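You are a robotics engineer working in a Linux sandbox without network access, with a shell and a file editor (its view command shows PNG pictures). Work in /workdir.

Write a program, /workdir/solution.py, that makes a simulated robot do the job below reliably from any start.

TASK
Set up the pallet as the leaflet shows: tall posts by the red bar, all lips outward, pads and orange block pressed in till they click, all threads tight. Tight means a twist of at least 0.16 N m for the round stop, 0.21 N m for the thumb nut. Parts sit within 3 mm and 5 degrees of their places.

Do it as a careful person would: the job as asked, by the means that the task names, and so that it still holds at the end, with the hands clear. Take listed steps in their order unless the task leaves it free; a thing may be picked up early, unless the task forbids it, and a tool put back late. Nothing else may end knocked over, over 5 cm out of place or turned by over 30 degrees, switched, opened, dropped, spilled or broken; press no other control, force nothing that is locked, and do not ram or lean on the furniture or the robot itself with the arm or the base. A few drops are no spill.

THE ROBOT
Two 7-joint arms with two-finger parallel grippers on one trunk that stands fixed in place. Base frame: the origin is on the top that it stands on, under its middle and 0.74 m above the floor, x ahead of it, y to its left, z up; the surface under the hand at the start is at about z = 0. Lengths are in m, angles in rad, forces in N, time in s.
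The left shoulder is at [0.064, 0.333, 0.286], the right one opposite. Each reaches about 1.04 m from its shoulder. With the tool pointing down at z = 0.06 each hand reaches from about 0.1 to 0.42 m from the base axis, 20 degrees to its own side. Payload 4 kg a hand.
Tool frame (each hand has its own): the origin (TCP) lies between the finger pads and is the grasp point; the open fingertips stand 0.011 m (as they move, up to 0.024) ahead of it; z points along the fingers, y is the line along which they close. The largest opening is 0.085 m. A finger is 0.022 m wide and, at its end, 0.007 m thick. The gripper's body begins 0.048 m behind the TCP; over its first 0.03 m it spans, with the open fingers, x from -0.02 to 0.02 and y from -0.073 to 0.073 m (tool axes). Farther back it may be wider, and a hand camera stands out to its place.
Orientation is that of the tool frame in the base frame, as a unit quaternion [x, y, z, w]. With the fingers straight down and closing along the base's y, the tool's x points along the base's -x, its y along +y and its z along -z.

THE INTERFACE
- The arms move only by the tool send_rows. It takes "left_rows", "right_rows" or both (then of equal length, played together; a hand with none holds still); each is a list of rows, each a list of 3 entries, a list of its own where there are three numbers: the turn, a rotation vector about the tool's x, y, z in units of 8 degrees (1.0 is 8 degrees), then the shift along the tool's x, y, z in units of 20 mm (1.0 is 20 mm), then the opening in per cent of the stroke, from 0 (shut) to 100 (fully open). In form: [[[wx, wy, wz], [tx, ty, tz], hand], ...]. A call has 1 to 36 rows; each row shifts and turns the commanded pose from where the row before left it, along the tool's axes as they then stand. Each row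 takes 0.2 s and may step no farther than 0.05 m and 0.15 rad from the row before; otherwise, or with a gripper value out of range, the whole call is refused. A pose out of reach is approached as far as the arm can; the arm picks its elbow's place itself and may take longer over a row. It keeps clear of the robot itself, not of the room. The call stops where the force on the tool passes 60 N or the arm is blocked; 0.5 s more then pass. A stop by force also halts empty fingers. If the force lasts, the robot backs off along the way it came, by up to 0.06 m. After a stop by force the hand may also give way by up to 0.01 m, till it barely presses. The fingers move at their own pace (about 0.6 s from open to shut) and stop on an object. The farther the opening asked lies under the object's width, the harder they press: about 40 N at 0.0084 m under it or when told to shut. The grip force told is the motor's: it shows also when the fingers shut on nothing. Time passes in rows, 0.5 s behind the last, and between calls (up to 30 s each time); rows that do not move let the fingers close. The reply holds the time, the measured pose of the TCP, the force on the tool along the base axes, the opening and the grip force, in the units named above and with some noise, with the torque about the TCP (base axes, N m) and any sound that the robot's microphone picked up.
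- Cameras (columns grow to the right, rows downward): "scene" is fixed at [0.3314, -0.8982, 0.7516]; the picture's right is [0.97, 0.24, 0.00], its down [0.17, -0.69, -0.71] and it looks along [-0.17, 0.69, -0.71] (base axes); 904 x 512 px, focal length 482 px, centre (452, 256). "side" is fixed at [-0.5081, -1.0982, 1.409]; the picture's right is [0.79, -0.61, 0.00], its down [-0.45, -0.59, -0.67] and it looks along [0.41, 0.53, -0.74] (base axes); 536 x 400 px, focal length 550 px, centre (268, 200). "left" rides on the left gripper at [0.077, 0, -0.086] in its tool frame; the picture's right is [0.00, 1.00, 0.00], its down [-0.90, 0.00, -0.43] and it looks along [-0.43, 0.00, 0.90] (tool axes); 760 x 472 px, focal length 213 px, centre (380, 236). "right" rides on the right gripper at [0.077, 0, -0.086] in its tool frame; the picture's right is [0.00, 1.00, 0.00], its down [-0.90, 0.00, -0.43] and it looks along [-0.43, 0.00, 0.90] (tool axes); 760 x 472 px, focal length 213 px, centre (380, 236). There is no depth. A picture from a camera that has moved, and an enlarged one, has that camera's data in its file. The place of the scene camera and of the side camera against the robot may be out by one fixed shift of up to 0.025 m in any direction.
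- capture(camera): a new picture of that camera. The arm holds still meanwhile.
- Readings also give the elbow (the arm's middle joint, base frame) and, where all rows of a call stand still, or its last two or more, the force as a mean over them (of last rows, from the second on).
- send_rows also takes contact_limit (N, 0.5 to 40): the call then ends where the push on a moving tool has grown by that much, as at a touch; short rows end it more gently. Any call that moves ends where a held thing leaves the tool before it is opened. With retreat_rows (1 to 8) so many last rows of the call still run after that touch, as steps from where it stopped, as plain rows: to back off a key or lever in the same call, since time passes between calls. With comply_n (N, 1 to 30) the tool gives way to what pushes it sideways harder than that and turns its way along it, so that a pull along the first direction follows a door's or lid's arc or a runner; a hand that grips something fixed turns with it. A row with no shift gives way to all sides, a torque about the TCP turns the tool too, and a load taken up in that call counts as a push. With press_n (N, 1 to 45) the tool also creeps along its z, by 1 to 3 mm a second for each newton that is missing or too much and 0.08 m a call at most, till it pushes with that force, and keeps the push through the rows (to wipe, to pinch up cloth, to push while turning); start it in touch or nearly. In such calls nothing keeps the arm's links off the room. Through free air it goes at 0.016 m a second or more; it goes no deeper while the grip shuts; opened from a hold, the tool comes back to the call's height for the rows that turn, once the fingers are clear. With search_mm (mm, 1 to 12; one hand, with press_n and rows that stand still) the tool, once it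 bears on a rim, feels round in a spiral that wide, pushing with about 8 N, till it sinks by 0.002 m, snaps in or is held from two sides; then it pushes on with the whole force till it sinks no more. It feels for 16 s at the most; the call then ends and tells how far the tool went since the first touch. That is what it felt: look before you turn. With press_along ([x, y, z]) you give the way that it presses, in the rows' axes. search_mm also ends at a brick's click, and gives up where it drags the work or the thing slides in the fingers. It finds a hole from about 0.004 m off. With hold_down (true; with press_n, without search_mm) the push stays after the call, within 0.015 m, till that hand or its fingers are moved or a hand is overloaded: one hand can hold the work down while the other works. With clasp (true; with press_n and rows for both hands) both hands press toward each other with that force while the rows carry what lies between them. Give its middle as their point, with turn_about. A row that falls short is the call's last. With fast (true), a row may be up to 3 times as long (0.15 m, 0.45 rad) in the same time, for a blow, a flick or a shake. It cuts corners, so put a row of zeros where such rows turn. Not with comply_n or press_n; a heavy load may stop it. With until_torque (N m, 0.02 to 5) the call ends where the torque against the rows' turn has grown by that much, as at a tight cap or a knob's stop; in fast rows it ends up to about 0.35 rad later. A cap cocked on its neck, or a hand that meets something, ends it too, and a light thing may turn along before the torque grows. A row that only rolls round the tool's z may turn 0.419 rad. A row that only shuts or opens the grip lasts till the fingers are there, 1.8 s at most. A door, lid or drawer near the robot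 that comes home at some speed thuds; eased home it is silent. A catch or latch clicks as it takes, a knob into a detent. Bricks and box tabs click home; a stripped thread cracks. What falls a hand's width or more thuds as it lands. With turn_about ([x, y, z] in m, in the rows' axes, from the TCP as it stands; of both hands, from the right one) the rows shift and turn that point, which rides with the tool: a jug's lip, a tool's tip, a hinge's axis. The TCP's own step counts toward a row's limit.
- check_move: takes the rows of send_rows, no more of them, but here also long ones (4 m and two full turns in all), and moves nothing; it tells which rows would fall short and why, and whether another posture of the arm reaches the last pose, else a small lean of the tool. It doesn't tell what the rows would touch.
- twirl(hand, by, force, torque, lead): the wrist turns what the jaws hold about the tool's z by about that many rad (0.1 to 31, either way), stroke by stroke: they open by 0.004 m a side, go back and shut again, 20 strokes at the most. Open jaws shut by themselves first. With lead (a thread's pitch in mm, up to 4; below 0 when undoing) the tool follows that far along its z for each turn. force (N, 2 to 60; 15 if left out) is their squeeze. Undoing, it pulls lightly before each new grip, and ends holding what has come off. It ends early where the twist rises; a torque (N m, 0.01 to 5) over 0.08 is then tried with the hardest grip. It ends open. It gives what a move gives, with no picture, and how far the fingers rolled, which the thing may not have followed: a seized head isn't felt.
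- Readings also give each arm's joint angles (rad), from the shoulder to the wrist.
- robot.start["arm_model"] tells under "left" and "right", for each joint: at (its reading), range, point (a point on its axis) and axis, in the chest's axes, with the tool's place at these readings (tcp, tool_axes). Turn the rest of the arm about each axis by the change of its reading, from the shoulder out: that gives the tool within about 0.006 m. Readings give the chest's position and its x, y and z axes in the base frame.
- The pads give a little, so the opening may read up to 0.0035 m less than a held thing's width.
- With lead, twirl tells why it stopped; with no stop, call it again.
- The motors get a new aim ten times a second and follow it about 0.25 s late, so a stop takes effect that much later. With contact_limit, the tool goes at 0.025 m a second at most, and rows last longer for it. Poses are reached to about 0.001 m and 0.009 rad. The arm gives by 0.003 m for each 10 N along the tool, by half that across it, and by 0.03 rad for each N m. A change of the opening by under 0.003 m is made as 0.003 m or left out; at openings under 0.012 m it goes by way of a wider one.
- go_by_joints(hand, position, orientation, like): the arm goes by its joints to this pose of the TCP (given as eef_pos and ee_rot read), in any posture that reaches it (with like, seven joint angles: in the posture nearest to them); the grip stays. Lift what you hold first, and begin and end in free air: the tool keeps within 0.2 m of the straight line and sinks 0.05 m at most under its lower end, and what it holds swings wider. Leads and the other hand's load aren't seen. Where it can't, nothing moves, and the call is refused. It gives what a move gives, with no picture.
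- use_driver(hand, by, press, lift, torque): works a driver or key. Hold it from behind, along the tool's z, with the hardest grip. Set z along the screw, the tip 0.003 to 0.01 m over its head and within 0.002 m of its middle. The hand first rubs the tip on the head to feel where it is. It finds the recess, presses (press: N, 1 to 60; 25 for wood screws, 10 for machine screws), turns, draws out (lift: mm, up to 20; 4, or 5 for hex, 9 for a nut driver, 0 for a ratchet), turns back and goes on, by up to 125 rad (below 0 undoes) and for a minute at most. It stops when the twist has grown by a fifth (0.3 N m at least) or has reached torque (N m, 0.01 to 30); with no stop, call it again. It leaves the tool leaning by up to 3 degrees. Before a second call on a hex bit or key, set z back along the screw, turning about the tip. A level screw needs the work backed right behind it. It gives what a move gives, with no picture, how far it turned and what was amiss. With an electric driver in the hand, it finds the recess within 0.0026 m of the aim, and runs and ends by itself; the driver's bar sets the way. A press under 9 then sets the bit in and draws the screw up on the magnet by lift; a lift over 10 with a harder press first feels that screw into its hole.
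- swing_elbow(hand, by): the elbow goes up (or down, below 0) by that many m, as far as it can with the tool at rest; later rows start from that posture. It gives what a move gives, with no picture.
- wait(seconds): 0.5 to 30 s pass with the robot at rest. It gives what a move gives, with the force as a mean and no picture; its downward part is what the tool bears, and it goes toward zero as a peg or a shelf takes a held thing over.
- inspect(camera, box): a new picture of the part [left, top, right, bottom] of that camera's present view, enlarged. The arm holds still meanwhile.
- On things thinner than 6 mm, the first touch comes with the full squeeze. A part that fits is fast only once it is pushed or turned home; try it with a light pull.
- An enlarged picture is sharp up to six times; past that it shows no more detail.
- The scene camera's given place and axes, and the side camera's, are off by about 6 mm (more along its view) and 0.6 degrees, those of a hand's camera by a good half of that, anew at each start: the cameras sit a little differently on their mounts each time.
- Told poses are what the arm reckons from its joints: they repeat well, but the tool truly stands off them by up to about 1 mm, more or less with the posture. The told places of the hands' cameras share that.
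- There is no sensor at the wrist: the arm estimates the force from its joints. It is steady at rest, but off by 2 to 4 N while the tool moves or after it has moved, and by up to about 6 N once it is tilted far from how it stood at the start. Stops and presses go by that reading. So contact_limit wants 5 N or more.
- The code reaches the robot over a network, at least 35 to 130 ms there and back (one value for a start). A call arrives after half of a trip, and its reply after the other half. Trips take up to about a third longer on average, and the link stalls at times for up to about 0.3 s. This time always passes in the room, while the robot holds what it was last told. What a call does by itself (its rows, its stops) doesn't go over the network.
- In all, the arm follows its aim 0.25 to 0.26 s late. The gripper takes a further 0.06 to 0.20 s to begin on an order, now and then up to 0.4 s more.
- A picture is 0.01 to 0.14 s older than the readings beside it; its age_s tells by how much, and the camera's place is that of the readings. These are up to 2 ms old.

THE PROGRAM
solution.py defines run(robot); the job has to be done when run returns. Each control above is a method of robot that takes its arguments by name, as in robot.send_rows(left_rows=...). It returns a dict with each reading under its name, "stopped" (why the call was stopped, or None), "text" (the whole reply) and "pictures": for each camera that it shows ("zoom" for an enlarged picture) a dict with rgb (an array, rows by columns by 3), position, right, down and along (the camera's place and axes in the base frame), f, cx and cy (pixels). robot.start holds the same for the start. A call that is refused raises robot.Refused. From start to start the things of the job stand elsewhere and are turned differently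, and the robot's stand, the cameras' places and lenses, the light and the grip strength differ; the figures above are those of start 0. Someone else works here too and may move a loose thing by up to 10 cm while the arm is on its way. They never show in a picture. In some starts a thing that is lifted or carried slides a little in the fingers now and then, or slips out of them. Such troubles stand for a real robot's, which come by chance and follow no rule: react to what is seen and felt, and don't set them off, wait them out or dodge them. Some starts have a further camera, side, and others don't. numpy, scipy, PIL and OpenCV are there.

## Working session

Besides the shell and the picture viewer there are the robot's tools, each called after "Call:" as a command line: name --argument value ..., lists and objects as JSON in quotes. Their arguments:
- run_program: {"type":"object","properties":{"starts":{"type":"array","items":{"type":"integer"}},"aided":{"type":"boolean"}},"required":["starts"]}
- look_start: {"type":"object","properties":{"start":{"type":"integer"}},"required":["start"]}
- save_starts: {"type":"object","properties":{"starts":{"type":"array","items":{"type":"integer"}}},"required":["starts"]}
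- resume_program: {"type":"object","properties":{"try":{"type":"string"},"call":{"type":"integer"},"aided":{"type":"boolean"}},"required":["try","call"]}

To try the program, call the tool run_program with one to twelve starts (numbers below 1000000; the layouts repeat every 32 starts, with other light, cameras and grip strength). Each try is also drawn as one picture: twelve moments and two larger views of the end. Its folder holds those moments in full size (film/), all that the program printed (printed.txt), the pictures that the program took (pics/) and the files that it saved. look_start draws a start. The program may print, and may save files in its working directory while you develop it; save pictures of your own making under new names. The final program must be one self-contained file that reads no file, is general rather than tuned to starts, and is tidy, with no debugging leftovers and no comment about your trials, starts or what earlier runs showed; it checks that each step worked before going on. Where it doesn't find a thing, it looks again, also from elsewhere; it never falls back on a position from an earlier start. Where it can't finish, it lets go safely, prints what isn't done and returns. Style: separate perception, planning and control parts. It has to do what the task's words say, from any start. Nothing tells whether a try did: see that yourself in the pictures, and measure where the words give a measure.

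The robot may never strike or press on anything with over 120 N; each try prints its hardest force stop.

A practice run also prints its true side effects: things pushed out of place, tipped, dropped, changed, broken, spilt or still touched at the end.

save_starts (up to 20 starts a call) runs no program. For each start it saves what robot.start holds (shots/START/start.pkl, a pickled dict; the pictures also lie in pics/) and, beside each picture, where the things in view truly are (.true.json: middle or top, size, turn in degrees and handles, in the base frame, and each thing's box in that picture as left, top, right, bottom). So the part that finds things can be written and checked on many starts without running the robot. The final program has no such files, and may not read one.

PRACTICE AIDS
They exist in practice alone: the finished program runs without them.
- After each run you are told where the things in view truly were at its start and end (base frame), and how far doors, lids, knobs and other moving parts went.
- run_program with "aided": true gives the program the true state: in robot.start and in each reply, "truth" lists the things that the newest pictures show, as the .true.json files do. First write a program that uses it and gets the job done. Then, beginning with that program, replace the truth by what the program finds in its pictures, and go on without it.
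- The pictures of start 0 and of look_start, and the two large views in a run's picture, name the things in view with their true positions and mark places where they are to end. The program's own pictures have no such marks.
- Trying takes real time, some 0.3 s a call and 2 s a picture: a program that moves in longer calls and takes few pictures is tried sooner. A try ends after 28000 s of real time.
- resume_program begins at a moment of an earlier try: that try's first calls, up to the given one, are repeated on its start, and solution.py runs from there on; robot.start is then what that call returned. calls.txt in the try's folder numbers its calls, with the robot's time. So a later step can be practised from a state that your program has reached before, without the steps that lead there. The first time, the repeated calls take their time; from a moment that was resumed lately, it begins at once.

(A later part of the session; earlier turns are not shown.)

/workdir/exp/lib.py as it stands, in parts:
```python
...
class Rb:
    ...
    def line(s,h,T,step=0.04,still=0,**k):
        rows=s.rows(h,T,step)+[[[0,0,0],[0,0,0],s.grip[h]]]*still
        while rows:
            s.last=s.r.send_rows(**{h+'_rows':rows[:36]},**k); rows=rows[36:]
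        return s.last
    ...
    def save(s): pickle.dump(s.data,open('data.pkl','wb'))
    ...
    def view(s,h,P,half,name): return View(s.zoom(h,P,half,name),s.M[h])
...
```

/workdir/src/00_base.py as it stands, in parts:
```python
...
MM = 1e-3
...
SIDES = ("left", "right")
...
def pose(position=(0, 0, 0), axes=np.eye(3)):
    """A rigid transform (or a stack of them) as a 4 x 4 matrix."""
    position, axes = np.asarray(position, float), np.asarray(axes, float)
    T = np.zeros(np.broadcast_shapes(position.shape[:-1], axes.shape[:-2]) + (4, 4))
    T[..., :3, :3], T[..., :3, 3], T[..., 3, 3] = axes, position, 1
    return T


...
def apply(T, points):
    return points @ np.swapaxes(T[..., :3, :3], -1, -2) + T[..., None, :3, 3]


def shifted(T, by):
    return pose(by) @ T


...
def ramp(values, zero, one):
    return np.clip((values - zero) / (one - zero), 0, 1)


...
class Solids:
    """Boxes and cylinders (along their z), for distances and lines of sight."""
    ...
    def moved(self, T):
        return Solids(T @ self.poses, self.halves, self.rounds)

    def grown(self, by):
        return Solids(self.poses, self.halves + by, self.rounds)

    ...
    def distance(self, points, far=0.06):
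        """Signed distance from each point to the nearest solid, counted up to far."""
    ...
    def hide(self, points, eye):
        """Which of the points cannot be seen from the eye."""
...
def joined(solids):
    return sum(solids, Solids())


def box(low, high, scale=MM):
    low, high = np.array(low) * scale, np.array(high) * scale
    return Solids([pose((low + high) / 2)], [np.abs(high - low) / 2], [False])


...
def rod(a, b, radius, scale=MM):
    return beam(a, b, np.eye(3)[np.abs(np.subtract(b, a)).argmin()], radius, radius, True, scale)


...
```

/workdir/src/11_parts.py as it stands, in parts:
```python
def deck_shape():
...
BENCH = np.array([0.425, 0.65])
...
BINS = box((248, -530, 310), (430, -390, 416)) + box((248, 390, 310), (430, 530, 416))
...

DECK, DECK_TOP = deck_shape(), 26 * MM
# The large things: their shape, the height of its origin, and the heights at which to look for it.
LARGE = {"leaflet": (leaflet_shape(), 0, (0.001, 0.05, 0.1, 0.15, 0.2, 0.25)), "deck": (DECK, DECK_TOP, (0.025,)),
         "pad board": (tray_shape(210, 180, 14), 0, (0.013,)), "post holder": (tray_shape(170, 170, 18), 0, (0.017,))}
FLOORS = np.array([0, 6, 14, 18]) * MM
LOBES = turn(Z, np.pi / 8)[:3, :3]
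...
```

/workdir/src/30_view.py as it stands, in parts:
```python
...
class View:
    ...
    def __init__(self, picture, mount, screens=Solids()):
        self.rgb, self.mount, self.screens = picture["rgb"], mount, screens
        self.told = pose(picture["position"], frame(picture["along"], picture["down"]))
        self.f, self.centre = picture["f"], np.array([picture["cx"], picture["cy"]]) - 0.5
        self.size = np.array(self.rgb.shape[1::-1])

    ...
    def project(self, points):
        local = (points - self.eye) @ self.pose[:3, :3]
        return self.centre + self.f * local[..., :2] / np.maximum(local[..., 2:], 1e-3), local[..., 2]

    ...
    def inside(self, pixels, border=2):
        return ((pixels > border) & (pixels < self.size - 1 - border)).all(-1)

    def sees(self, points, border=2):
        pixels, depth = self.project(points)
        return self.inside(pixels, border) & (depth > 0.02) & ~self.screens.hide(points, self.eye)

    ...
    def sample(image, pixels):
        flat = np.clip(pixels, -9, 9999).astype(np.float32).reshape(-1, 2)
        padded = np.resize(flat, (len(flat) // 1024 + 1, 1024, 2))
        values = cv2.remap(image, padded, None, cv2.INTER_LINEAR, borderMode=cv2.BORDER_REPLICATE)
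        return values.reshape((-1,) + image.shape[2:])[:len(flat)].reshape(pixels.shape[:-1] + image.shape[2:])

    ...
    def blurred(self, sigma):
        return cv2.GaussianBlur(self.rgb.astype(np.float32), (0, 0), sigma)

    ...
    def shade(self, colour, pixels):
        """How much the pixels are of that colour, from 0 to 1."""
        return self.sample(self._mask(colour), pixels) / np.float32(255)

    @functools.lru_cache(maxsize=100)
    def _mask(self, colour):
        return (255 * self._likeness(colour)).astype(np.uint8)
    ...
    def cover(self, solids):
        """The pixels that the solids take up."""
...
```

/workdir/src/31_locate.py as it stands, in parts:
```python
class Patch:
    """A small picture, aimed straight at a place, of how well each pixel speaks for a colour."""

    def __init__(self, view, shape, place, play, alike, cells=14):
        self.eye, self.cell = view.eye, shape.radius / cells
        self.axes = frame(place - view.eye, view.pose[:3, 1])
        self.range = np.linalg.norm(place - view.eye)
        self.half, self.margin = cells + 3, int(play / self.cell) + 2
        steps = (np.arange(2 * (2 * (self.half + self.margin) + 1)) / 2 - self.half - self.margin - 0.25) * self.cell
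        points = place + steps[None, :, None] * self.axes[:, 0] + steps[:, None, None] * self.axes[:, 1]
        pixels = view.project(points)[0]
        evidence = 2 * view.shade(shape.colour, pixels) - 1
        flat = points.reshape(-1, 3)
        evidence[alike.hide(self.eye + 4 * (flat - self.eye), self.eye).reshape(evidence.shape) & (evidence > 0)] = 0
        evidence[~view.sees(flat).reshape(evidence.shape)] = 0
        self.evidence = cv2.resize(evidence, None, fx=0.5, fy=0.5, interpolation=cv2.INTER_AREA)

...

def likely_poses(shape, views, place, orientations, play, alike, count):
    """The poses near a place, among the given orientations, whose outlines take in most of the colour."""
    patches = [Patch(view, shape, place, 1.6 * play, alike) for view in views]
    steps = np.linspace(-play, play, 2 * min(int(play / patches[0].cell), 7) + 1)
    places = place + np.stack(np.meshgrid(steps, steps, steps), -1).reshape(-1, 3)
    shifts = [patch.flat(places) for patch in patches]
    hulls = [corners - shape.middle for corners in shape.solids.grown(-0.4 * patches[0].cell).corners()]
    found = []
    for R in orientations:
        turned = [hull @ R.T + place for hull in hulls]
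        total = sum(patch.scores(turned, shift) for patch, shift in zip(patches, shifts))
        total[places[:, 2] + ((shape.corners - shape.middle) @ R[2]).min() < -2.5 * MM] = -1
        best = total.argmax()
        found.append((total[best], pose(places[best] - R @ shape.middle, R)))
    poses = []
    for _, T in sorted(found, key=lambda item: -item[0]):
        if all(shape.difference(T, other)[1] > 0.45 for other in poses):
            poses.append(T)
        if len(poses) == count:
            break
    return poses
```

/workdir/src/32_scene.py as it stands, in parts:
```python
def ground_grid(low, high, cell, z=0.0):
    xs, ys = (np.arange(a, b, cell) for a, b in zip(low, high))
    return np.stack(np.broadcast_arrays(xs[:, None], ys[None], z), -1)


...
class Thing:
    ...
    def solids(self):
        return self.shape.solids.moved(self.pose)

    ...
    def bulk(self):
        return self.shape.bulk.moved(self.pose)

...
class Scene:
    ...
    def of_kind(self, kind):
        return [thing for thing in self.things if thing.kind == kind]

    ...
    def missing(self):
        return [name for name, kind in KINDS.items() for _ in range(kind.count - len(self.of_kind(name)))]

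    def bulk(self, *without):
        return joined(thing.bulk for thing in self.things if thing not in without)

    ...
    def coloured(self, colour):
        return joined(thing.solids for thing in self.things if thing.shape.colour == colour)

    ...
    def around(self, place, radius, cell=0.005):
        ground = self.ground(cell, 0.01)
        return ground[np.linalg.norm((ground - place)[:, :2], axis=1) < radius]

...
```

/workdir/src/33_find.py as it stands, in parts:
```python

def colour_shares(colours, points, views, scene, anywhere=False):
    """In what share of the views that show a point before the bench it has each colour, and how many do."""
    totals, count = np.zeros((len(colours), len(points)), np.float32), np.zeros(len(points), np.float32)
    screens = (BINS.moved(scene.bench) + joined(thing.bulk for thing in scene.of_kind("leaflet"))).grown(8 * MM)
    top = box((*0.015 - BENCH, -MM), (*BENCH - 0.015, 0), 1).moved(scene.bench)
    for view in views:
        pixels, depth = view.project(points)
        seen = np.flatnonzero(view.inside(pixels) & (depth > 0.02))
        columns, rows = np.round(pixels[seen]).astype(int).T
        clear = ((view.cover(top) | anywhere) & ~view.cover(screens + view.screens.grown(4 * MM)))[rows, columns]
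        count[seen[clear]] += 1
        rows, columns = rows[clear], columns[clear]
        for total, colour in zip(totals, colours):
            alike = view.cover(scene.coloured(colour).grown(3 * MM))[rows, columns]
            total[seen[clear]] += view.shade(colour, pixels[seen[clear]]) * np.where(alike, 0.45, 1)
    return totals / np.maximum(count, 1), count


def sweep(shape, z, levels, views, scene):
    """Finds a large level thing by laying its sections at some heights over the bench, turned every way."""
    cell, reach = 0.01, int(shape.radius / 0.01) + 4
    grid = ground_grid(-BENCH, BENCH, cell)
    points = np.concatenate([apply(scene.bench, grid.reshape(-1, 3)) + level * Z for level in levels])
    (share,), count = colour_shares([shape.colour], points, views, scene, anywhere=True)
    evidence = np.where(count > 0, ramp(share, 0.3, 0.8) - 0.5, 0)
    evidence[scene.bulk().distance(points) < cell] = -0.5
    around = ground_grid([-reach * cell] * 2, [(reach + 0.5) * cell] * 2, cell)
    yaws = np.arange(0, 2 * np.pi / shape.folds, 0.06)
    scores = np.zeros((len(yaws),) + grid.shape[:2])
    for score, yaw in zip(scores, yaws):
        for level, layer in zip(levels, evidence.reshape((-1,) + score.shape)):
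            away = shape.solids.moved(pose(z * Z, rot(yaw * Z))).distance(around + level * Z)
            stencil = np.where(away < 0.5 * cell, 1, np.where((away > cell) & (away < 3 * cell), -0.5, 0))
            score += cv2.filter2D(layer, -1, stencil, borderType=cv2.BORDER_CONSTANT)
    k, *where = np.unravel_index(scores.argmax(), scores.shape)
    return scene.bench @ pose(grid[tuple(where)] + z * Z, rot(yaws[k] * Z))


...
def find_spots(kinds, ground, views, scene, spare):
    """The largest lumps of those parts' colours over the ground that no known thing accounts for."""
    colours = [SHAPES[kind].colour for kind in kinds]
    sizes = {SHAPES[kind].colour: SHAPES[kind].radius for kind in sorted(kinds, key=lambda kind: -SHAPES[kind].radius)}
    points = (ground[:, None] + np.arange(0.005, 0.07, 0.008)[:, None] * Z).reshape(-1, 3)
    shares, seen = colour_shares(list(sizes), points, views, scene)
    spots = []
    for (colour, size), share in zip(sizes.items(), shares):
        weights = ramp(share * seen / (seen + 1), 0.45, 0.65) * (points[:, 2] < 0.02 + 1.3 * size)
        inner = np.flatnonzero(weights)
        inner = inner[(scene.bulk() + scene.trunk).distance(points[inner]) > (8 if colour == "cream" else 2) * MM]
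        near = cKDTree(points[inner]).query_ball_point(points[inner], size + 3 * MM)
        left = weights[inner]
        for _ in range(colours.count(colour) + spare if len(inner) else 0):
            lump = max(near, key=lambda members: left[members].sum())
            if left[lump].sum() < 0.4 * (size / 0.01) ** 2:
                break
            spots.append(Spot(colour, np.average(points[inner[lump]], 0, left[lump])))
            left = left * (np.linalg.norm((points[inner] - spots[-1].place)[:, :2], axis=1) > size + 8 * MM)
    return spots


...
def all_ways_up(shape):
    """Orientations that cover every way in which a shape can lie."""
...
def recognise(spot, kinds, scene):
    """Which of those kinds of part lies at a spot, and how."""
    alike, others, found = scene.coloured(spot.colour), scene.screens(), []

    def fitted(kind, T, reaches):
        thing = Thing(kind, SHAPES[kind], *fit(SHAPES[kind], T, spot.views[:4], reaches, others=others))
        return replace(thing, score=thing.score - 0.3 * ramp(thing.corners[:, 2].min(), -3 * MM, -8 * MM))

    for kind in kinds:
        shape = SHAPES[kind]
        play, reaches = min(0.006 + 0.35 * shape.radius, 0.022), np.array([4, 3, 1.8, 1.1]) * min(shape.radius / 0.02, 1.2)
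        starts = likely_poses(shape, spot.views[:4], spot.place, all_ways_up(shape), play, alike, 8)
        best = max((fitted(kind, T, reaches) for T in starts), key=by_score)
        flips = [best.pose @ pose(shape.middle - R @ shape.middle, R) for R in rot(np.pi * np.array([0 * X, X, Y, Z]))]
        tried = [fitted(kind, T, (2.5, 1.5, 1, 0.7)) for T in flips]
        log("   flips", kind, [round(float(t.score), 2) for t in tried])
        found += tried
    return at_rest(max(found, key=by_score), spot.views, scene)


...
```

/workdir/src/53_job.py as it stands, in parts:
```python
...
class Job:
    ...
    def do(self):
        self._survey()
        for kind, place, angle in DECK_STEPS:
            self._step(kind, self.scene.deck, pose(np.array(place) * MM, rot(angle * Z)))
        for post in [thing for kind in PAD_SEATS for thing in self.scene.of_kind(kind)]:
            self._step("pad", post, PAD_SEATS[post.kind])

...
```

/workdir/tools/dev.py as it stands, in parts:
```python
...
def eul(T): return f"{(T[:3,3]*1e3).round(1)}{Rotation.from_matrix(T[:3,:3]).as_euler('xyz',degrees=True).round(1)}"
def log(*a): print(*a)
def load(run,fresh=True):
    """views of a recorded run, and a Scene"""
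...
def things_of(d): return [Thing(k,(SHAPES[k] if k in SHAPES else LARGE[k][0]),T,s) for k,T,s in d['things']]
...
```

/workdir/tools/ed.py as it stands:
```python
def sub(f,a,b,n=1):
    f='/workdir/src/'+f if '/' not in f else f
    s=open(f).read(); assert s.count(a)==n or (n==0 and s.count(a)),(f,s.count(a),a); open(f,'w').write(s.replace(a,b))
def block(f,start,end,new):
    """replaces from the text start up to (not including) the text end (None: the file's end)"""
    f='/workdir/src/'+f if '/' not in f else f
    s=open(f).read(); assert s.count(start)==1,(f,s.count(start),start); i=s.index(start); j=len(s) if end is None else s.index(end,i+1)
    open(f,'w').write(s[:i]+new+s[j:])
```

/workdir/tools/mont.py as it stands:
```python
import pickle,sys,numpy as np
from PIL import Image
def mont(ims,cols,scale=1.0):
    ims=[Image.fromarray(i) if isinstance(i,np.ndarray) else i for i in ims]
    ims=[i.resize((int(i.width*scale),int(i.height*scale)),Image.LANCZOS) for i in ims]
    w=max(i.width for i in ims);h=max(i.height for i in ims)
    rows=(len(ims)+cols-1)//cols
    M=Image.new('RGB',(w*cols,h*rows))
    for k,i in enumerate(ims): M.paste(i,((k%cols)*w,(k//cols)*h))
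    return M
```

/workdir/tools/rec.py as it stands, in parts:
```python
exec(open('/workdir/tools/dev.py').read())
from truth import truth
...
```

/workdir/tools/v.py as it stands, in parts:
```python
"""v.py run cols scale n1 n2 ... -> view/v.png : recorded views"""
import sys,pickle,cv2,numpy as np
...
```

Call:
run_program --starts '[2,3,6,8]'

```text
start 2: the program ran to its end; ended at 353 s after 233 calls; force stops 0; side effects: none; picture: runs/021_start2/film.png
truly, at the start (base frame, m): pallet deck middle [0.285, 0.206, 0.03], turned -82.0 degrees; tall post middle [0.37, 0.64, 0.042], turned -126.0 degrees; tall post middle [0.357, 0.442, 0.048], turned -86.0 degrees; short post middle [0.228, 0.611, 0.031], turned 12.0 degrees; short post middle [0.057, 0.48, 0.031], turned -145.0 degrees; end bar middle [0.326, -0.013, 0.024], turned -111.0 degrees; rest pad middle [0.168, -0.036, 0.009], turned 100.0 degrees; rest pad middle [0.179, 0.017, 0.009], turned 27.0 degrees; rest pad middle [0.118, -0.093, 0.009], turned -43.0 degrees; rest pad middle [0.125, -0.143, 0.009], turned 21.0 degrees; data block middle [0.186, -0.245, 0.01], turned 47.0 degrees; round stop middle [0.415, -0.022, 0.018], turned 34.0 degrees; thumb nut middle [0.416, -0.124, 0.009], turned 157.0 degrees; thumb nut middle [0.142, 0.134, 0.009], turned 160.0 degrees; post holder middle [0.309, 0.483, 0.009], turned -86.0 degrees; pad board middle [0.29, -0.105, 0.007], turned -90.0 degrees
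truly, at the end (base frame, m): pallet deck middle [0.285, 0.206, 0.03], turned -82.0 degrees; tall post middle [0.288, 0.283, 0.068], turned -126.0 degrees; tall post middle [0.357, 0.442, 0.048], turned -86.0 degrees; short post middle [0.228, 0.611, 0.031], turned 12.0 degrees; short post middle [0.057, 0.48, 0.031], turned -145.0 degrees; end bar middle [0.326, -0.013, 0.024], turned -111.0 degrees; rest pad middle [0.168, -0.036, 0.009], turned 100.0 degrees; rest pad middle [0.179, 0.017, 0.009], turned 27.0 degrees; rest pad middle [0.118, -0.093, 0.009], turned -43.0 degrees; rest pad middle [0.125, -0.143, 0.009], turned 21.0 degrees; data block middle [0.186, -0.245, 0.01], turned 47.0 degrees; round stop middle [0.279, 0.136, 0.044], turned -53.0 degrees; thumb nut middle [0.416, -0.124, 0.009], turned 157.0 degrees; thumb nut middle [0.142, 0.134, 0.009], turned 160.0 degrees; pad board middle [0.29, -0.105, 0.007], turned -90.0 degrees; bushes bin middle [0.663, -0.26, 0.363], turned -90.0 degrees

start 3: the program ran to its end; ended at 310 s after 221 calls; force stops 0; side effects: none; picture: runs/021_start3/film.png
truly, at the start (base frame, m): pallet deck middle [0.322, -0.175, 0.03], turned -92.0 degrees; tall post middle [0.143, 0.22, 0.042], turned -125.0 degrees; tall post middle [0.335, 0.045, 0.048], turned -90.0 degrees; short post middle [0.117, 0.147, 0.031], turned -175.0 degrees; short post middle [0.076, -0.128, 0.031], turned 76.0 degrees; end bar middle [0.341, -0.42, 0.024], turned -84.0 degrees; rest pad middle [0.166, -0.296, 0.009], turned -105.0 degrees; rest pad middle [0.255, -0.476, 0.015], turned -84.0 degrees; rest pad middle [0.203, -0.56, 0.009], turned -6.0 degrees; rest pad middle [0.174, -0.682, 0.009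], turned 123.0 degrees; data block middle [0.33, -0.693, 0.01], turned 27.0 degrees; round stop middle [0.156, -0.497, 0.018], turned -167.0 degrees; thumb nut middle [0.157, -0.233, 0.009], turned 157.0 degrees; thumb nut middle [0.386, -0.487, 0.022], turned -137.0 degrees; leaflet middle [0.58, -0.122, 0.133], turned -92.0 degrees; post holder middle [0.29, 0.09, 0.009], turned -90.0 degrees
truly, at the end (base frame, m): pallet deck middle [0.322, -0.175, 0.03], turned -92.0 degrees; tall post middle [0.337, -0.231, 0.068], turned -95.0 degrees; tall post middle [0.335, 0.045, 0.048], turned -90.0 degrees; short post middle [0.117, 0.147, 0.031], turned -175.0 degrees; short post middle [0.307, -0.1, 0.057], turned 76.0 degrees; end bar middle [0.341, -0.42, 0.024], turned -84.0 degrees; rest pad middle [0.166, -0.296, 0.009], turned -105.0 degrees; rest pad middle [0.255, -0.476, 0.015], turned -84.0 degrees; rest pad middle [0.203, -0.56, 0.009], turned -6.0 degrees; rest pad middle [0.174, -0.682, 0.009], turned 123.0 degrees; data block middle [0.33, -0.693, 0.01], turned 27.0 degrees; round stop middle [0.156, -0.497, 0.018], turned -167.0 degrees; thumb nut middle [0.157, -0.233, 0.009], turned 157.0 degrees; thumb nut middle [0.386, -0.487, 0.022], turned -137.0 degrees; leaflet middle [0.58, -0.122, 0.133], turned -92.0 degrees; dowels bin middle [0.663, 0.26, 0.363], turned -90.0 degrees

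start 6: the program ran to its end; ended at 311 s after 221 calls; force stops 0; side effects: none; picture: runs/021_start6/film.png
truly, at the start (base frame, m): pallet deck middle [0.228, 0.107, 0.03], turned 165.0 degrees; tall post middle [0.282, 0.529, 0.019], turned 26.0 degrees; tall post middle [0.38, 0.339, 0.048], turned -72.0 degrees; short post middle [0.181, 0.47, 0.017], turned 124.0 degrees; short post middle [0.138, 0.279, 0.031], turned 33.0 degrees; end bar middle [0.365, -0.197, 0.024], turned -104.0 degrees; rest pad middle [0.314, -0.062, 0.009], turned -120.0 degrees; rest pad middle [0.228, -0.23, 0.015], turned -90.0 degrees; rest pad middle [0.127, -0.274, 0.009], turned -89.0 degrees; rest pad middle [0.229, -0.414, 0.009], turned -79.0 degrees; data block middle [0.315, -0.42, 0.01], turned 180.0 degrees; round stop middle [0.15, -0.21, 0.018], turned 22.0 degrees; thumb nut middle [0.224, -0.305, 0.022], turned 114.0 degrees; thumb nut middle [0.435, -0.26, 0.009], turned -120.0 degrees; leaflet middle [0.592, 0.137, 0.133], turned -79.0 degrees; bushes bin middle [0.663, -0.41, 0.363], turned -90.0 degrees
truly, at the end (base frame, m): pallet deck middle [0.228, 0.107, 0.03], turned 165.0 degrees; tall post middle [0.282, 0.529, 0.019], turned 26.0 degrees; tall post middle [0.3, 0.083, 0.068], turned -73.0 degrees; short post middle [0.181, 0.47, 0.017], turned 124.0 degrees; short post middle [0.138, 0.279, 0.031], turned 33.0 degrees; end bar middle [0.365, -0.197, 0.024], turned -104.0 degrees; rest pad middle [0.314, -0.062, 0.009], turned -120.0 degrees; rest pad middle [0.228, -0.23, 0.015], turned -90.0 degrees; rest pad middle [0.127, -0.274, 0.009], turned -89.0 degrees; rest pad middle [0.229, -0.414, 0.009], turned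 -79.0 degrees; data block middle [0.315, -0.42, 0.01], turned 180.0 degrees; round stop middle [0.162, 0.122, 0.044], turned 111.0 degrees; thumb nut middle [0.224, -0.305, 0.022], turned 114.0 degrees; thumb nut middle [0.435, -0.26, 0.009], turned -120.0 degrees; pad board middle [0.29, -0.255, 0.007], turned -90.0 degrees; bushes bin middle [0.663, -0.41, 0.363], turned -90.0 degrees

start 8: the program ran to its end; ended at 360 s after 229 calls; force stops 0; side effects: none; picture: runs/021_start8/film.png
truly, at the start (base frame, m): pallet deck middle [0.243, 0.1, 0.03], turned -76.0 degrees; tall post middle [0.441, 0.531, 0.042], turned -91.0 degrees; tall post middle [0.432, 0.323, 0.042], turned -125.0 degrees; short post middle [0.264, 0.539, 0.031], turned -45.0 degrees; short post middle [0.245, 0.345, 0.037], turned -90.0 degrees; end bar middle [0.317, -0.146, 0.024], turned -90.0 degrees; rest pad middle [0.225, -0.143, 0.015], turned -90.0 degrees; rest pad middle [0.016, -0.078, 0.009], turned 166.0 degrees; rest pad middle [0.115, -0.181, 0.009], turned -36.0 degrees; rest pad middle [0.166, -0.328, 0.009], turned 100.0 degrees; data block middle [0.274, -0.39, 0.01], turned -48.0 degrees; round stop middle [0.417, -0.273, 0.018], turned -131.0 degrees; thumb nut middle [0.145, -0.307, 0.009], turned 138.0 degrees; thumb nut middle [0.424, -0.112, 0.009], turned -22.0 degrees; leaflet middle [0.599, 0.07, 0.133], turned -85.0 degrees; bushes bin middle [0.663, -0.36, 0.363], turned -90.0 degrees
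truly, at the end (base frame, m): pallet deck middle [0.243, 0.1, 0.03], turned -76.0 degrees; tall post middle [0.441, 0.531, 0.042], turned -91.0 degrees; tall post middle [0.432, 0.323, 0.042], turned -125.0 degrees; short post middle [0.264, 0.539, 0.031], turned -45.0 degrees; short post middle [0.248, 0.046, 0.057], turned -90.0 degrees; end bar middle [0.317, -0.146, 0.024], turned -90.0 degrees; rest pad middle [0.225, -0.143, 0.015], turned -90.0 degrees; rest pad middle [0.016, -0.078, 0.009], turned 166.0 degrees; rest pad middle [0.115, -0.181, 0.009], turned -36.0 degrees; rest pad middle [0.166, -0.328, 0.009], turned 100.0 degrees; data block middle [0.274, -0.39, 0.01], turned -48.0 degrees; round stop middle [0.203, 0.185, 0.044], turned 135.0 degrees; thumb nut middle [0.145, -0.307, 0.009], turned 138.0 degrees; thumb nut middle [0.424, -0.112, 0.009], turned -22.0 degrees; pad board middle [0.286, -0.218, 0.007], turned -90.0 degrees; dowels bin middle [0.663, 0.56, 0.363], turned -90.0 degrees
```

```bash
cd /workdir && export PYTHONPATH=$PYTHONPATH:tools OMP_NUM_THREADS=1; python3 tools/lg.py '021_*'; grep -h gripped runs/021_*/log.txt | awk '{printf "%s ", $NF}'; sed -n '10,30p' /tmp/mon.txt | cut -c1-150
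```

```text
## 021_start2
140 calibrated [284.6 206.9 27.2][-0. 0.1 -81.5] 0.92 [-2.6 0.7 -0.9 -2.6 1.9 -1.1]
353 end [[86, 87], [88, 89, 90, 91, 92, 93, 94, 95]] 444 MB cpu 47
## 021_start3
107 calibrated [323.3 -175.6 26.1][0.1 -0.1 -92.3] 0.97 [0. -0.6 1.9 -0.3 4.8 0.1]
310 end [[89, 90, 91, 92, 93], [94, 95, 96, 97, 98, 99, 100, 101]] 444 MB cpu 46
## 021_start6
311 end [[89, 90, 91, 92, 93, 94, 95, 96], [97, 98, 99, 100, 101, 102, 103, 104]] 445 MB cpu 45
## 021_start8
47 hop right dq 0.32 dp 0.7 [0.3 -0. 0.3 0. 0. 0. 0.] None
360 end [[87, 88], [89, 90, 91, 92, 93, 94, 95, 96]] 445 MB cpu 47
30.3 30.6 30.5 30.9 39.2 38.2 29.7 29.8 15:22:16
Mem:            3984        1398        2274          13         541        2586
 RSS %CPU COMMAND 341012 25.3 python3.13 311480 17.8 python3.13 294264 22.4 python3.13 282440 17.3 python3.13 18412 0.8 process_api 17012 0.8 python3.
15:23:01
Mem:            3984        1333        2330          13         550        2651
 RSS %CPU COMMAND 302936 27.6 python3.13 301724 27.4 python3.13 299448 26.6 python3.13 290456 27.8 python3.13 17968 0.8 process_api 17012 0.6 python3.
15:23:46
Mem:            3984         593        3012          13         608        3391
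 RSS %CPU COMMAND 302944 22.9 python3.13 18564 0.8 process_api 17020 0.6 python3.13 16792 0.7 python3.13 16384 1.0 python3.13 4176 0.0 sh 4152 0.0 sh 
```

```bash
cd /workdir && export PYTHONPATH=$PYTHONPATH:tools OMP_NUM_THREADS=1; cat > /tmp/t2.py <<'EOF'
exec(open('/workdir/tools/dev.py').read())
from PIL import Image
def relief(view, depth):
    scale = min(depth / view.f / (0.6*MM), 1)
    small = cv2.resize(np.log(view.blurred(1).mean(2) + 20), None, fx=scale, fy=scale, interpolation=cv2.INTER_AREA)
    small=cv2.GaussianBlur(small,(0,0),0.7)
    fine=np.abs(cv2.Laplacian(small,-1,ksize=3))
    return cv2.resize(fine,tuple(view.size))
rows=[]
for run in ('021_start2','021_start3','021_start6','021_start8'):
    views,sc,d=load(run,False)
    ims=[]
    for n in (d['marks'][1][0],d['marks'][1][3]):
        v=views[n]; depth=np.linalg.norm(v.eye-things_of(d)[1].middle)
        r=relief(v,depth)
        ims+=[v.rgb,np.repeat(np.clip(r*2000,0,255).astype(np.uint8)[...,None],3,2)]
    rows.append(np.hstack([cv2.resize(i,(380,236),interpolation=cv2.INTER_AREA) for i in ims]))
Image.fromarray(np.vstack(rows)).save('view/v.png')
EOF
python3 /tmp/t2.py
```

```text
(no output)
```

View /workdir/view/v.png

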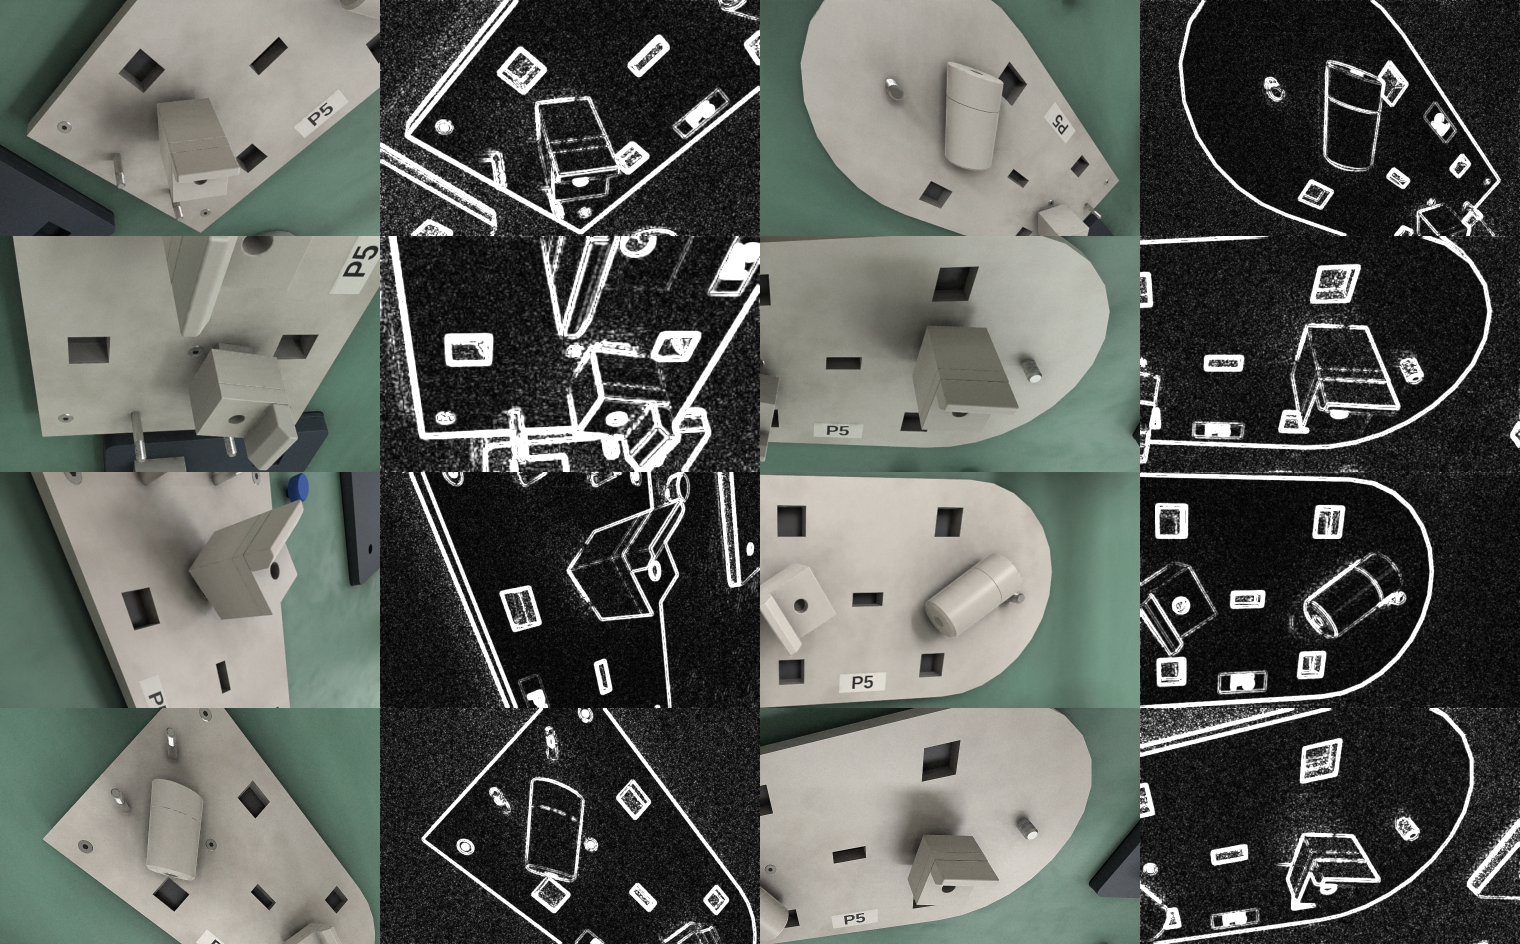

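```bash
cd /workdir && export PYTHONPATH=$PYTHONPATH:tools OMP_NUM_THREADS=1; python3 - <<'EOF'
from ed import *
f='30_view.py'
sub(f,'''        return self.sample(self._mask(colour), pixels) / np.float32(255)

    @functools.lru_cache(maxsize=100)
    def _mask(self, colour):''','''        return self.sample(self.mask(colour), pixels) / np.float32(255)

    @functools.lru_cache(maxsize=100)
    def mask(self, colour):''')
sub('11_parts.py','''DECK, DECK_TOP = deck_shape(), 26 * MM
''','''DECK, DECK_TOP = deck_shape(), 26 * MM
# The deck's holes, screws and label.
DECK_MARKS = joined(box((x - a, y - b, -1), (x + a, y + b, 0)) for x, y, a, b in [
    (-68, 56, 10, 10), (-68, -56, 10, 10), (52, 56, 10, 10), (52, -56, 10, 10), (-8, 0, 12, 5)])
''')
f='33_find.py'
block(f,'def colour_shares(','def sweep(','''def unexplained(view, colour, scene):
    """How much each pixel speaks for an unknown thing of that colour, from 0 to 1.

    Before a known thing of that colour it cannot tell, but on the deck's plain top edges give a part away.
    """
    share, alike = view.mask(colour) / np.float32(255), view.cover(scene.coloured(colour).grown(3 * MM))
    trust = np.where(alike, np.float32(0.45), np.float32(1))
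    for deck in scene.of_kind("deck") if colour == "cream" else ():
        top = Solids(DECK.solids.poses, DECK.solids.halves * (1, 1, 0.01) - (3 * MM, 3 * MM, 0), DECK.solids.rounds)
        marks = (DECK_MARKS + DECK.bulk[2:5]).moved(deck.pose) + scene.bulk(deck).near(deck.middle, 0.3) + view.screens
        plain = view.cover(top.moved(shifted(deck.pose, 7 * MM * Z))) & ~view.cover(marks.grown(3 * MM))
        if plain.any():
            scale = min(np.linalg.norm(deck.middle - view.eye) / view.f / (0.6 * MM), 1)
            light, clean, beyond = (cv2.resize(image.astype(np.float32), None, fx=scale, fy=scale, interpolation=cv2.INTER_AREA)
                                    for image in (np.log(view.blurred(1).mean(2) + 20), plain, share * ~alike))
            bend = np.abs(cv2.Laplacian(cv2.GaussianBlur(light, (0, 0), 0.9), -1, ksize=3)) * (clean > 0.9)
            edges = cv2.blur((bend > max(5 * np.median(bend[clean > 0.5]), 0.03)).astype(np.float32), (5, 5)) > 0.25
            radius = 0.02 * scale * view.f / np.linalg.norm(deck.middle - view.eye)
            near = cv2.distanceTransform((~edges & (beyond < 0.5)).astype(np.uint8), cv2.DIST_L2, 3) < radius
            filled = cv2.distanceTransform(near.astype(np.uint8), cv2.DIST_L2, 3) > radius
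            filled = cv2.resize(filled.astype(np.uint8), view.size.tolist()) > 0
            trust = np.where(plain, filled, trust)
    return share * trust


def colour_shares(colours, points, views, scene, anywhere=False):
    """In what share of the views that show a point before the bench it has each colour, and how many do."""
    totals, count = np.zeros((len(colours), len(points)), np.float32), np.zeros(len(points), np.float32)
    screens = (BINS.moved(scene.bench) + joined(thing.bulk for thing in scene.of_kind("leaflet"))).grown(8 * MM)
    top = box((*0.015 - BENCH, -MM), (*BENCH - 0.015, 0), 1).moved(scene.bench)
    for view in views:
        pixels, depth = view.project(points)
        seen = np.flatnonzero(view.inside(pixels) & (depth > 0.02))
        columns, rows = np.round(pixels[seen]).astype(int).T
        clear = ((view.cover(top) | anywhere) & ~view.cover(screens + view.screens.grown(4 * MM)))[rows, columns]
        count[seen[clear]] += 1
        for total, colour in zip(totals, colours):
            total[seen[clear]] += unexplained(view, colour, scene)[rows[clear], columns[clear]]
    return totals / np.maximum(count, 1), count


''')
sub(f,'np.arange(0.005, 0.07, 0.008)','np.arange(0.005, 0.08, 0.008)')
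sub(f,'''    spots = []
    for (colour, size), share in zip(sizes.items(), shares):
        weights = ramp(share * seen / (seen + 1), 0.45, 0.65) * (points[:, 2] < 0.02 + 1.3 * size)
''','''    floors = np.where(scene.deck.solids.distance(ground + 0.02 * Z) < 0.01, DECK_TOP, FLOORS.max())
    heights = (points.reshape(len(ground), -1, 3)[..., 2] - floors[:, None]).ravel()
    spots = []
    for (colour, size), share in zip(sizes.items(), shares):
        weights = ramp(share * seen / (seen + 1), 0.45, 0.65) * (heights < 0.002 + 1.3 * size)
''')
sub(f,'''    alike, others, found = scene.coloured(spot.colour), scene.screens(), []
''','''    shown = [(view, unexplained(view, spot.colour, scene)) for view in spot.views[:4]]
    others, found = scene.screens(), []
''')
sub(f,'likely_poses(shape, spot.views[:4], spot.place, all_ways_up(shape), play, alike, 8)','likely_poses(shape, shown, spot.place, all_ways_up(shape), play, 8)')
f='31_locate.py'
sub(f,'def __init__(self, view, shape, place, play, alike, cells=14):','def __init__(self, view, image, shape, place, play, cells=14):')
sub(f,'''        pixels = view.project(points)[0]
        evidence = 2 * view.shade(shape.colour, pixels) - 1
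        flat = points.reshape(-1, 3)
        evidence[alike.hide(self.eye + 4 * (flat - self.eye), self.eye).reshape(evidence.shape) & (evidence > 0)] = 0
        evidence[~view.sees(flat).reshape(evidence.shape)] = 0
''','''        evidence = 2 * view.sample(image, view.project(points)[0]) - 1
        evidence[~view.sees(points.reshape(-1, 3)).reshape(evidence.shape)] = 0
''')
sub(f,'def likely_poses(shape, views, place, orientations, play, alike, count):','def likely_poses(shape, shown, place, orientations, play, count):')
sub(f,'[Patch(view, shape, place, 1.6 * play, alike) for view in views]','[Patch(view, image, shape, place, 1.6 * play) for view, image in shown]')
sub('11_parts.py','FLOORS = np.array([0, 6, 14, 18]) * MM','FLOORS = np.array([0, 6, 14, 18, 26]) * MM')
sub('33_find.py','DECK_TOP, FLOORS.max())','DECK_TOP, FLOORS[-2])')
EOF
cat > /tmp/t2.py <<'EOF'
exec(open('/workdir/tools/dev.py').read())
from PIL import Image
rows=[]
for run in ('021_start2','021_start3','021_start6','021_start8'):
    views,sc,d=load(run,False); sc.things=things_of(d); sc.bench=d['bench']
    ims=[]
    for n in (d['marks'][0][0],d['marks'][1][3]):
        v=views[n]; r=unexplained(v,'cream',sc)
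        ims+=[v.rgb,np.repeat(np.clip(r*255,0,255).astype(np.uint8)[...,None],3,2)]
    rows.append(np.hstack([cv2.resize(i,(380,236),interpolation=cv2.INTER_AREA) for i in ims]))
Image.fromarray(np.vstack(rows)).save('view/v.png')
EOF
python3 /tmp/t2.py
```

```text
(no output)
```

View /workdir/view/v.png

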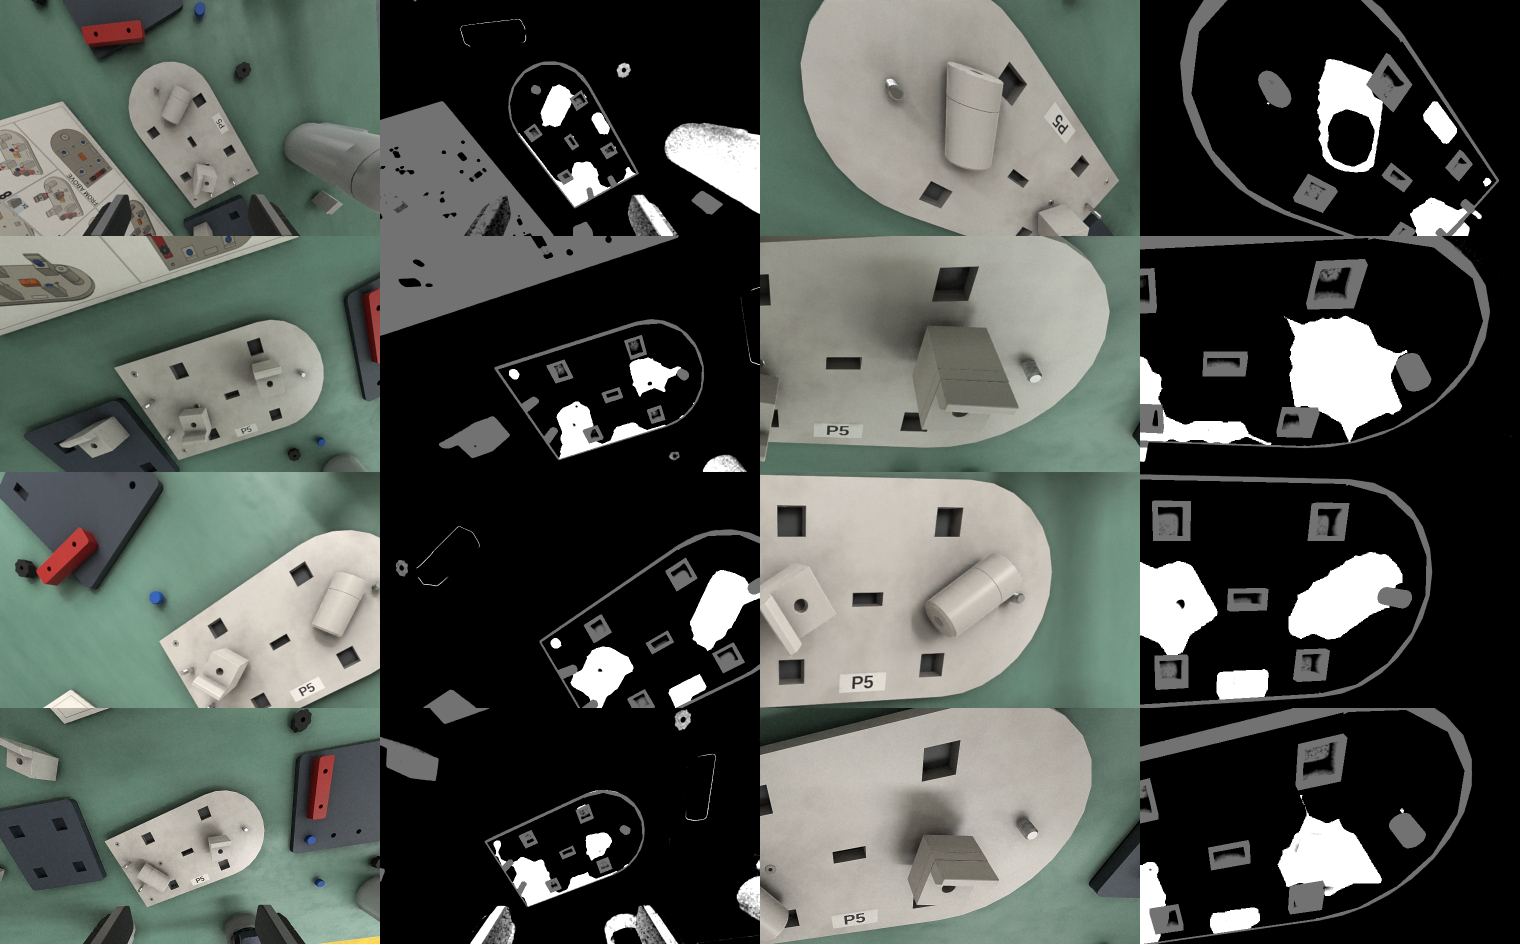

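```bash
cd /workdir && export PYTHONPATH=$PYTHONPATH:tools OMP_NUM_THREADS=1; cat > /tmp/t3.py <<'EOF'
exec(open('/workdir/tools/dev.py').read())
from PIL import Image
ims=[]
for run in ('021_start2','021_start3','021_start6','015_start23'):
    views,sc,d=load(run,False); deck=things_of(d)[1]
    vs=[v for v in views[:45] if v.camera in SIDES and v.sees(apply(deck.pose,DECK.points[DECK.points[:,2]>-1e-3])).mean()>0.9]
    v=min(vs,key=lambda v:np.linalg.norm(v.eye-deck.middle)*v.pose[2,2]**-2)
    g=ground_grid((-0.16,-0.1),(0.16,0.1),0.001).transpose(1,0,2)[::-1]
    im=v.sample(v.rgb,v.project(apply(deck.pose,g.reshape(-1,3)))[0]).reshape(g.shape).copy()
    im=cv2.resize(im,None,fx=1.5,fy=1.5)
    for x in range(-150,151,50): cv2.line(im,(int((x+160)*1.5),0),(int((x+160)*1.5),300),(255,0,0),1)
    for y in (-50,0,50): cv2.line(im,(0,int((100-y)*1.5)),(480,int((100-y)*1.5)),(255,0,0),1)
    ims.append(im)
Image.fromarray(np.vstack([np.hstack(ims[:2]),np.hstack(ims[2:])])).save('view/v.png')
EOF
python3 /tmp/t3.py
```

```text
(no output)
```

View /workdir/view/v.png

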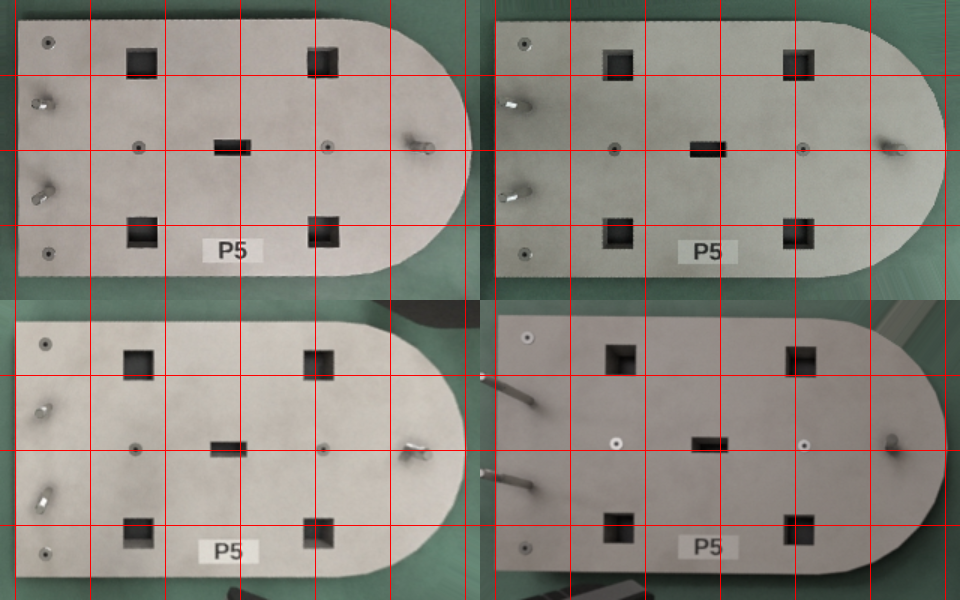

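```bash
cd /workdir && export PYTHONPATH=$PYTHONPATH:tools OMP_NUM_THREADS=1; python3 - <<'EOF'
from ed import *
block('11_parts.py',"# The deck's holes, screws",'# The large things','''# The deck's top, and the holes, label and screws on it.
DECK_FACE = box((-147, -82, -0.1), (65, 82, 0)) + rod((65, 0, -0.1), (65, 0, 0), 82)
DECK_MARKS = joined(box((x - a, y - b, -1), (x + a, y + b, 0)) for x, y, a, b in [
    (-68, 56, 10, 10), (-68, -56, 10, 10), (52, 56, 10, 10), (52, -56, 10, 10), (-8, 0, 12, 5), (-8, -68, 20, 8),
    (-130, 70, 4, 4), (-130, -70, 4, 4), (-70, 0, 4, 4), (55, 0, 4, 4)]) + DECK.bulk[2:5]
''')
block('33_find.py','def unexplained(','def colour_shares(','''def outlined(view, plain, beyond, depth):
    """What the edges on a plain surface enclose, with the pixels beyond it that are known to belong."""
    scale = min(depth / view.f / (0.6 * MM), 1)
    light, plain, beyond = (cv2.resize(image.astype(np.float32), None, fx=scale, fy=scale, interpolation=cv2.INTER_AREA)
                            for image in (np.log(view.blurred(1).mean(2) + 20), plain, beyond))
    bend = np.abs(cv2.Laplacian(cv2.GaussianBlur(light, (0, 0), 0.9), -1, ksize=3)) * (plain > 0.9)
    sharp = bend > max(5 * np.median(bend[plain >= min(plain.max(), 0.5)]), 0.03)
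    empty = (cv2.blur(sharp.astype(np.float32), (5, 5)) < 0.25) & (beyond < 0.5)
    radius = 0.025 * scale * view.f / depth
    near = cv2.distanceTransform(empty.astype(np.uint8), cv2.DIST_L2, 3) < radius
    filled = cv2.distanceTransform(near.astype(np.uint8), cv2.DIST_L2, 3) > radius
    return cv2.resize(filled.astype(np.uint8), view.size.tolist()) > 0


def unexplained(view, colour, scene):
    """How much each pixel speaks for an unknown thing of that colour, from 0 to 1.

    Before a known thing of that colour it cannot tell, but on the deck's plain top edges give a part away.
    """
    share, alike = view.mask(colour) / np.float32(255), view.cover(scene.coloured(colour).grown(3 * MM))
    trust = np.where(alike, np.float32(0.45), np.float32(1))
    for deck in scene.of_kind("deck") if colour == DECK.colour else ():
        marks = DECK_MARKS.moved(deck.pose) + scene.bulk(deck).near(deck.middle, 0.3) + view.screens
        plain = view.cover(DECK_FACE.moved(deck.pose)) & ~view.cover(marks.grown(3 * MM))
        if plain.any():
            beyond = share * ~alike * ~view.cover(view.screens.grown(5 * MM))
            trust = np.where(plain, outlined(view, plain, beyond, np.linalg.norm(deck.middle - view.eye)), trust)
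    return share * trust


''')
EOF
cat > /tmp/t4.py <<'EOF'
exec(open('/workdir/tools/dev.py').read())
FL=[]
def log(*a): FL.append(a[1:])
for run in ('021_start2','021_start3','021_start6','021_start8'):
    views,sc,d=load(run,False); sc.things=things_of(d); sc.bench=d['bench']
    spots=find_spots(sc.missing(),sc.around(sc.deck.middle,0.22),[views[n] for n in d['marks'][0]],sc,1)
    print(run,sc.missing())
    for sp in spots:
        sp.views=sorted([views[n] for n in d['marks'][1] if views[n].sees(sp.place[None],60)[0]],key=lambda v:np.linalg.norm(v.project(sp.place[None])[0]-v.size/2))[:4]
        if len(sp.views)<2: print('  few',sp.place); continue
        FL.clear(); th=recognise(sp,sc.missing(),sc); print('  ',(sp.place*1e3).round(),th.kind,round(th.score,2),(th.middle*1e3).round(1),eul(th.pose)[-20:],[(k,max(v)) for k,v in FL])
EOF
python3 /tmp/t4.py
```

```text
021_start2 ['stop', 'tall post']
   [287. 288.  54.] tall post 0.86 [288.1 283.4  68. ]  -0.    -0.  -125.7] [('stop', 0.36), ('tall post', 0.91)]
   [288. 135.  48.] stop 0.92 [279.  136.5  45.7] ][-90.   -4.2 -53. ] [('stop', 0.92), ('tall post', 0.46)]
   [327. 317.  52.] tall post 0.35 [304.9 294.9  51.9] ][ -0.   -0.  100.7] [('stop', 0.26), ('tall post', 0.37)]
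021_start3 ['tall post', 'short post']
   [302. -96.  55.] short post 0.87 [ 308.7 -100.9   57. ]   38. ][-0. -0. 76.] [('tall post', 0.85), ('short post', 0.88)]
   [ 341. -236.   57.] tall post 0.88 [ 338.5 -231.1   68. ] ][  0.    0.  -95.3] [('tall post', 0.88), ('short post', 0.43)]
   [ 257. -118.   51.] tall post 0.31 [278.9 -94.3  25.4] ][-97.6  -1.8  86.4] [('tall post', 0.31), ('short post', 0.26)]
021_start6 ['stop', 'tall post']
   [307.  82.  53.] tall post 0.64 [300.6  83.   60. ] ][180.   -0.  106.8] [('stop', 0.27), ('tall post', 0.65)]
   [168. 126.  52.] stop 0.43 [163.4 125.5  35.5] ][ 90.    7.5 111.4] [('stop', 0.44), ('tall post', 0.4)]
   [220. 161.  61.] tall post 0.32 [195.3 140.1  62.8] ][ 48.5   1.9 142.4] [('stop', 0.27), ('tall post', 0.32)]
021_start8 ['stop', 'short post']
   [202. 188.  52.] stop 0.9 [204.3 185.   43.5] ][-90.   11.5 135. ] [('stop', 0.91), ('short post', 0.53)]
   [251.  49.  52.] short post 0.57 [249.1  46.2  49. ] 180.    -0.    90.2] [('stop', 0.31), ('short post', 0.57)]
   [160. 156.  47.] stop 0.3 [180.  163.9  39.6] ][-45.1  -0.  139.4] [('stop', 0.33), ('short post', 0.31)]
```

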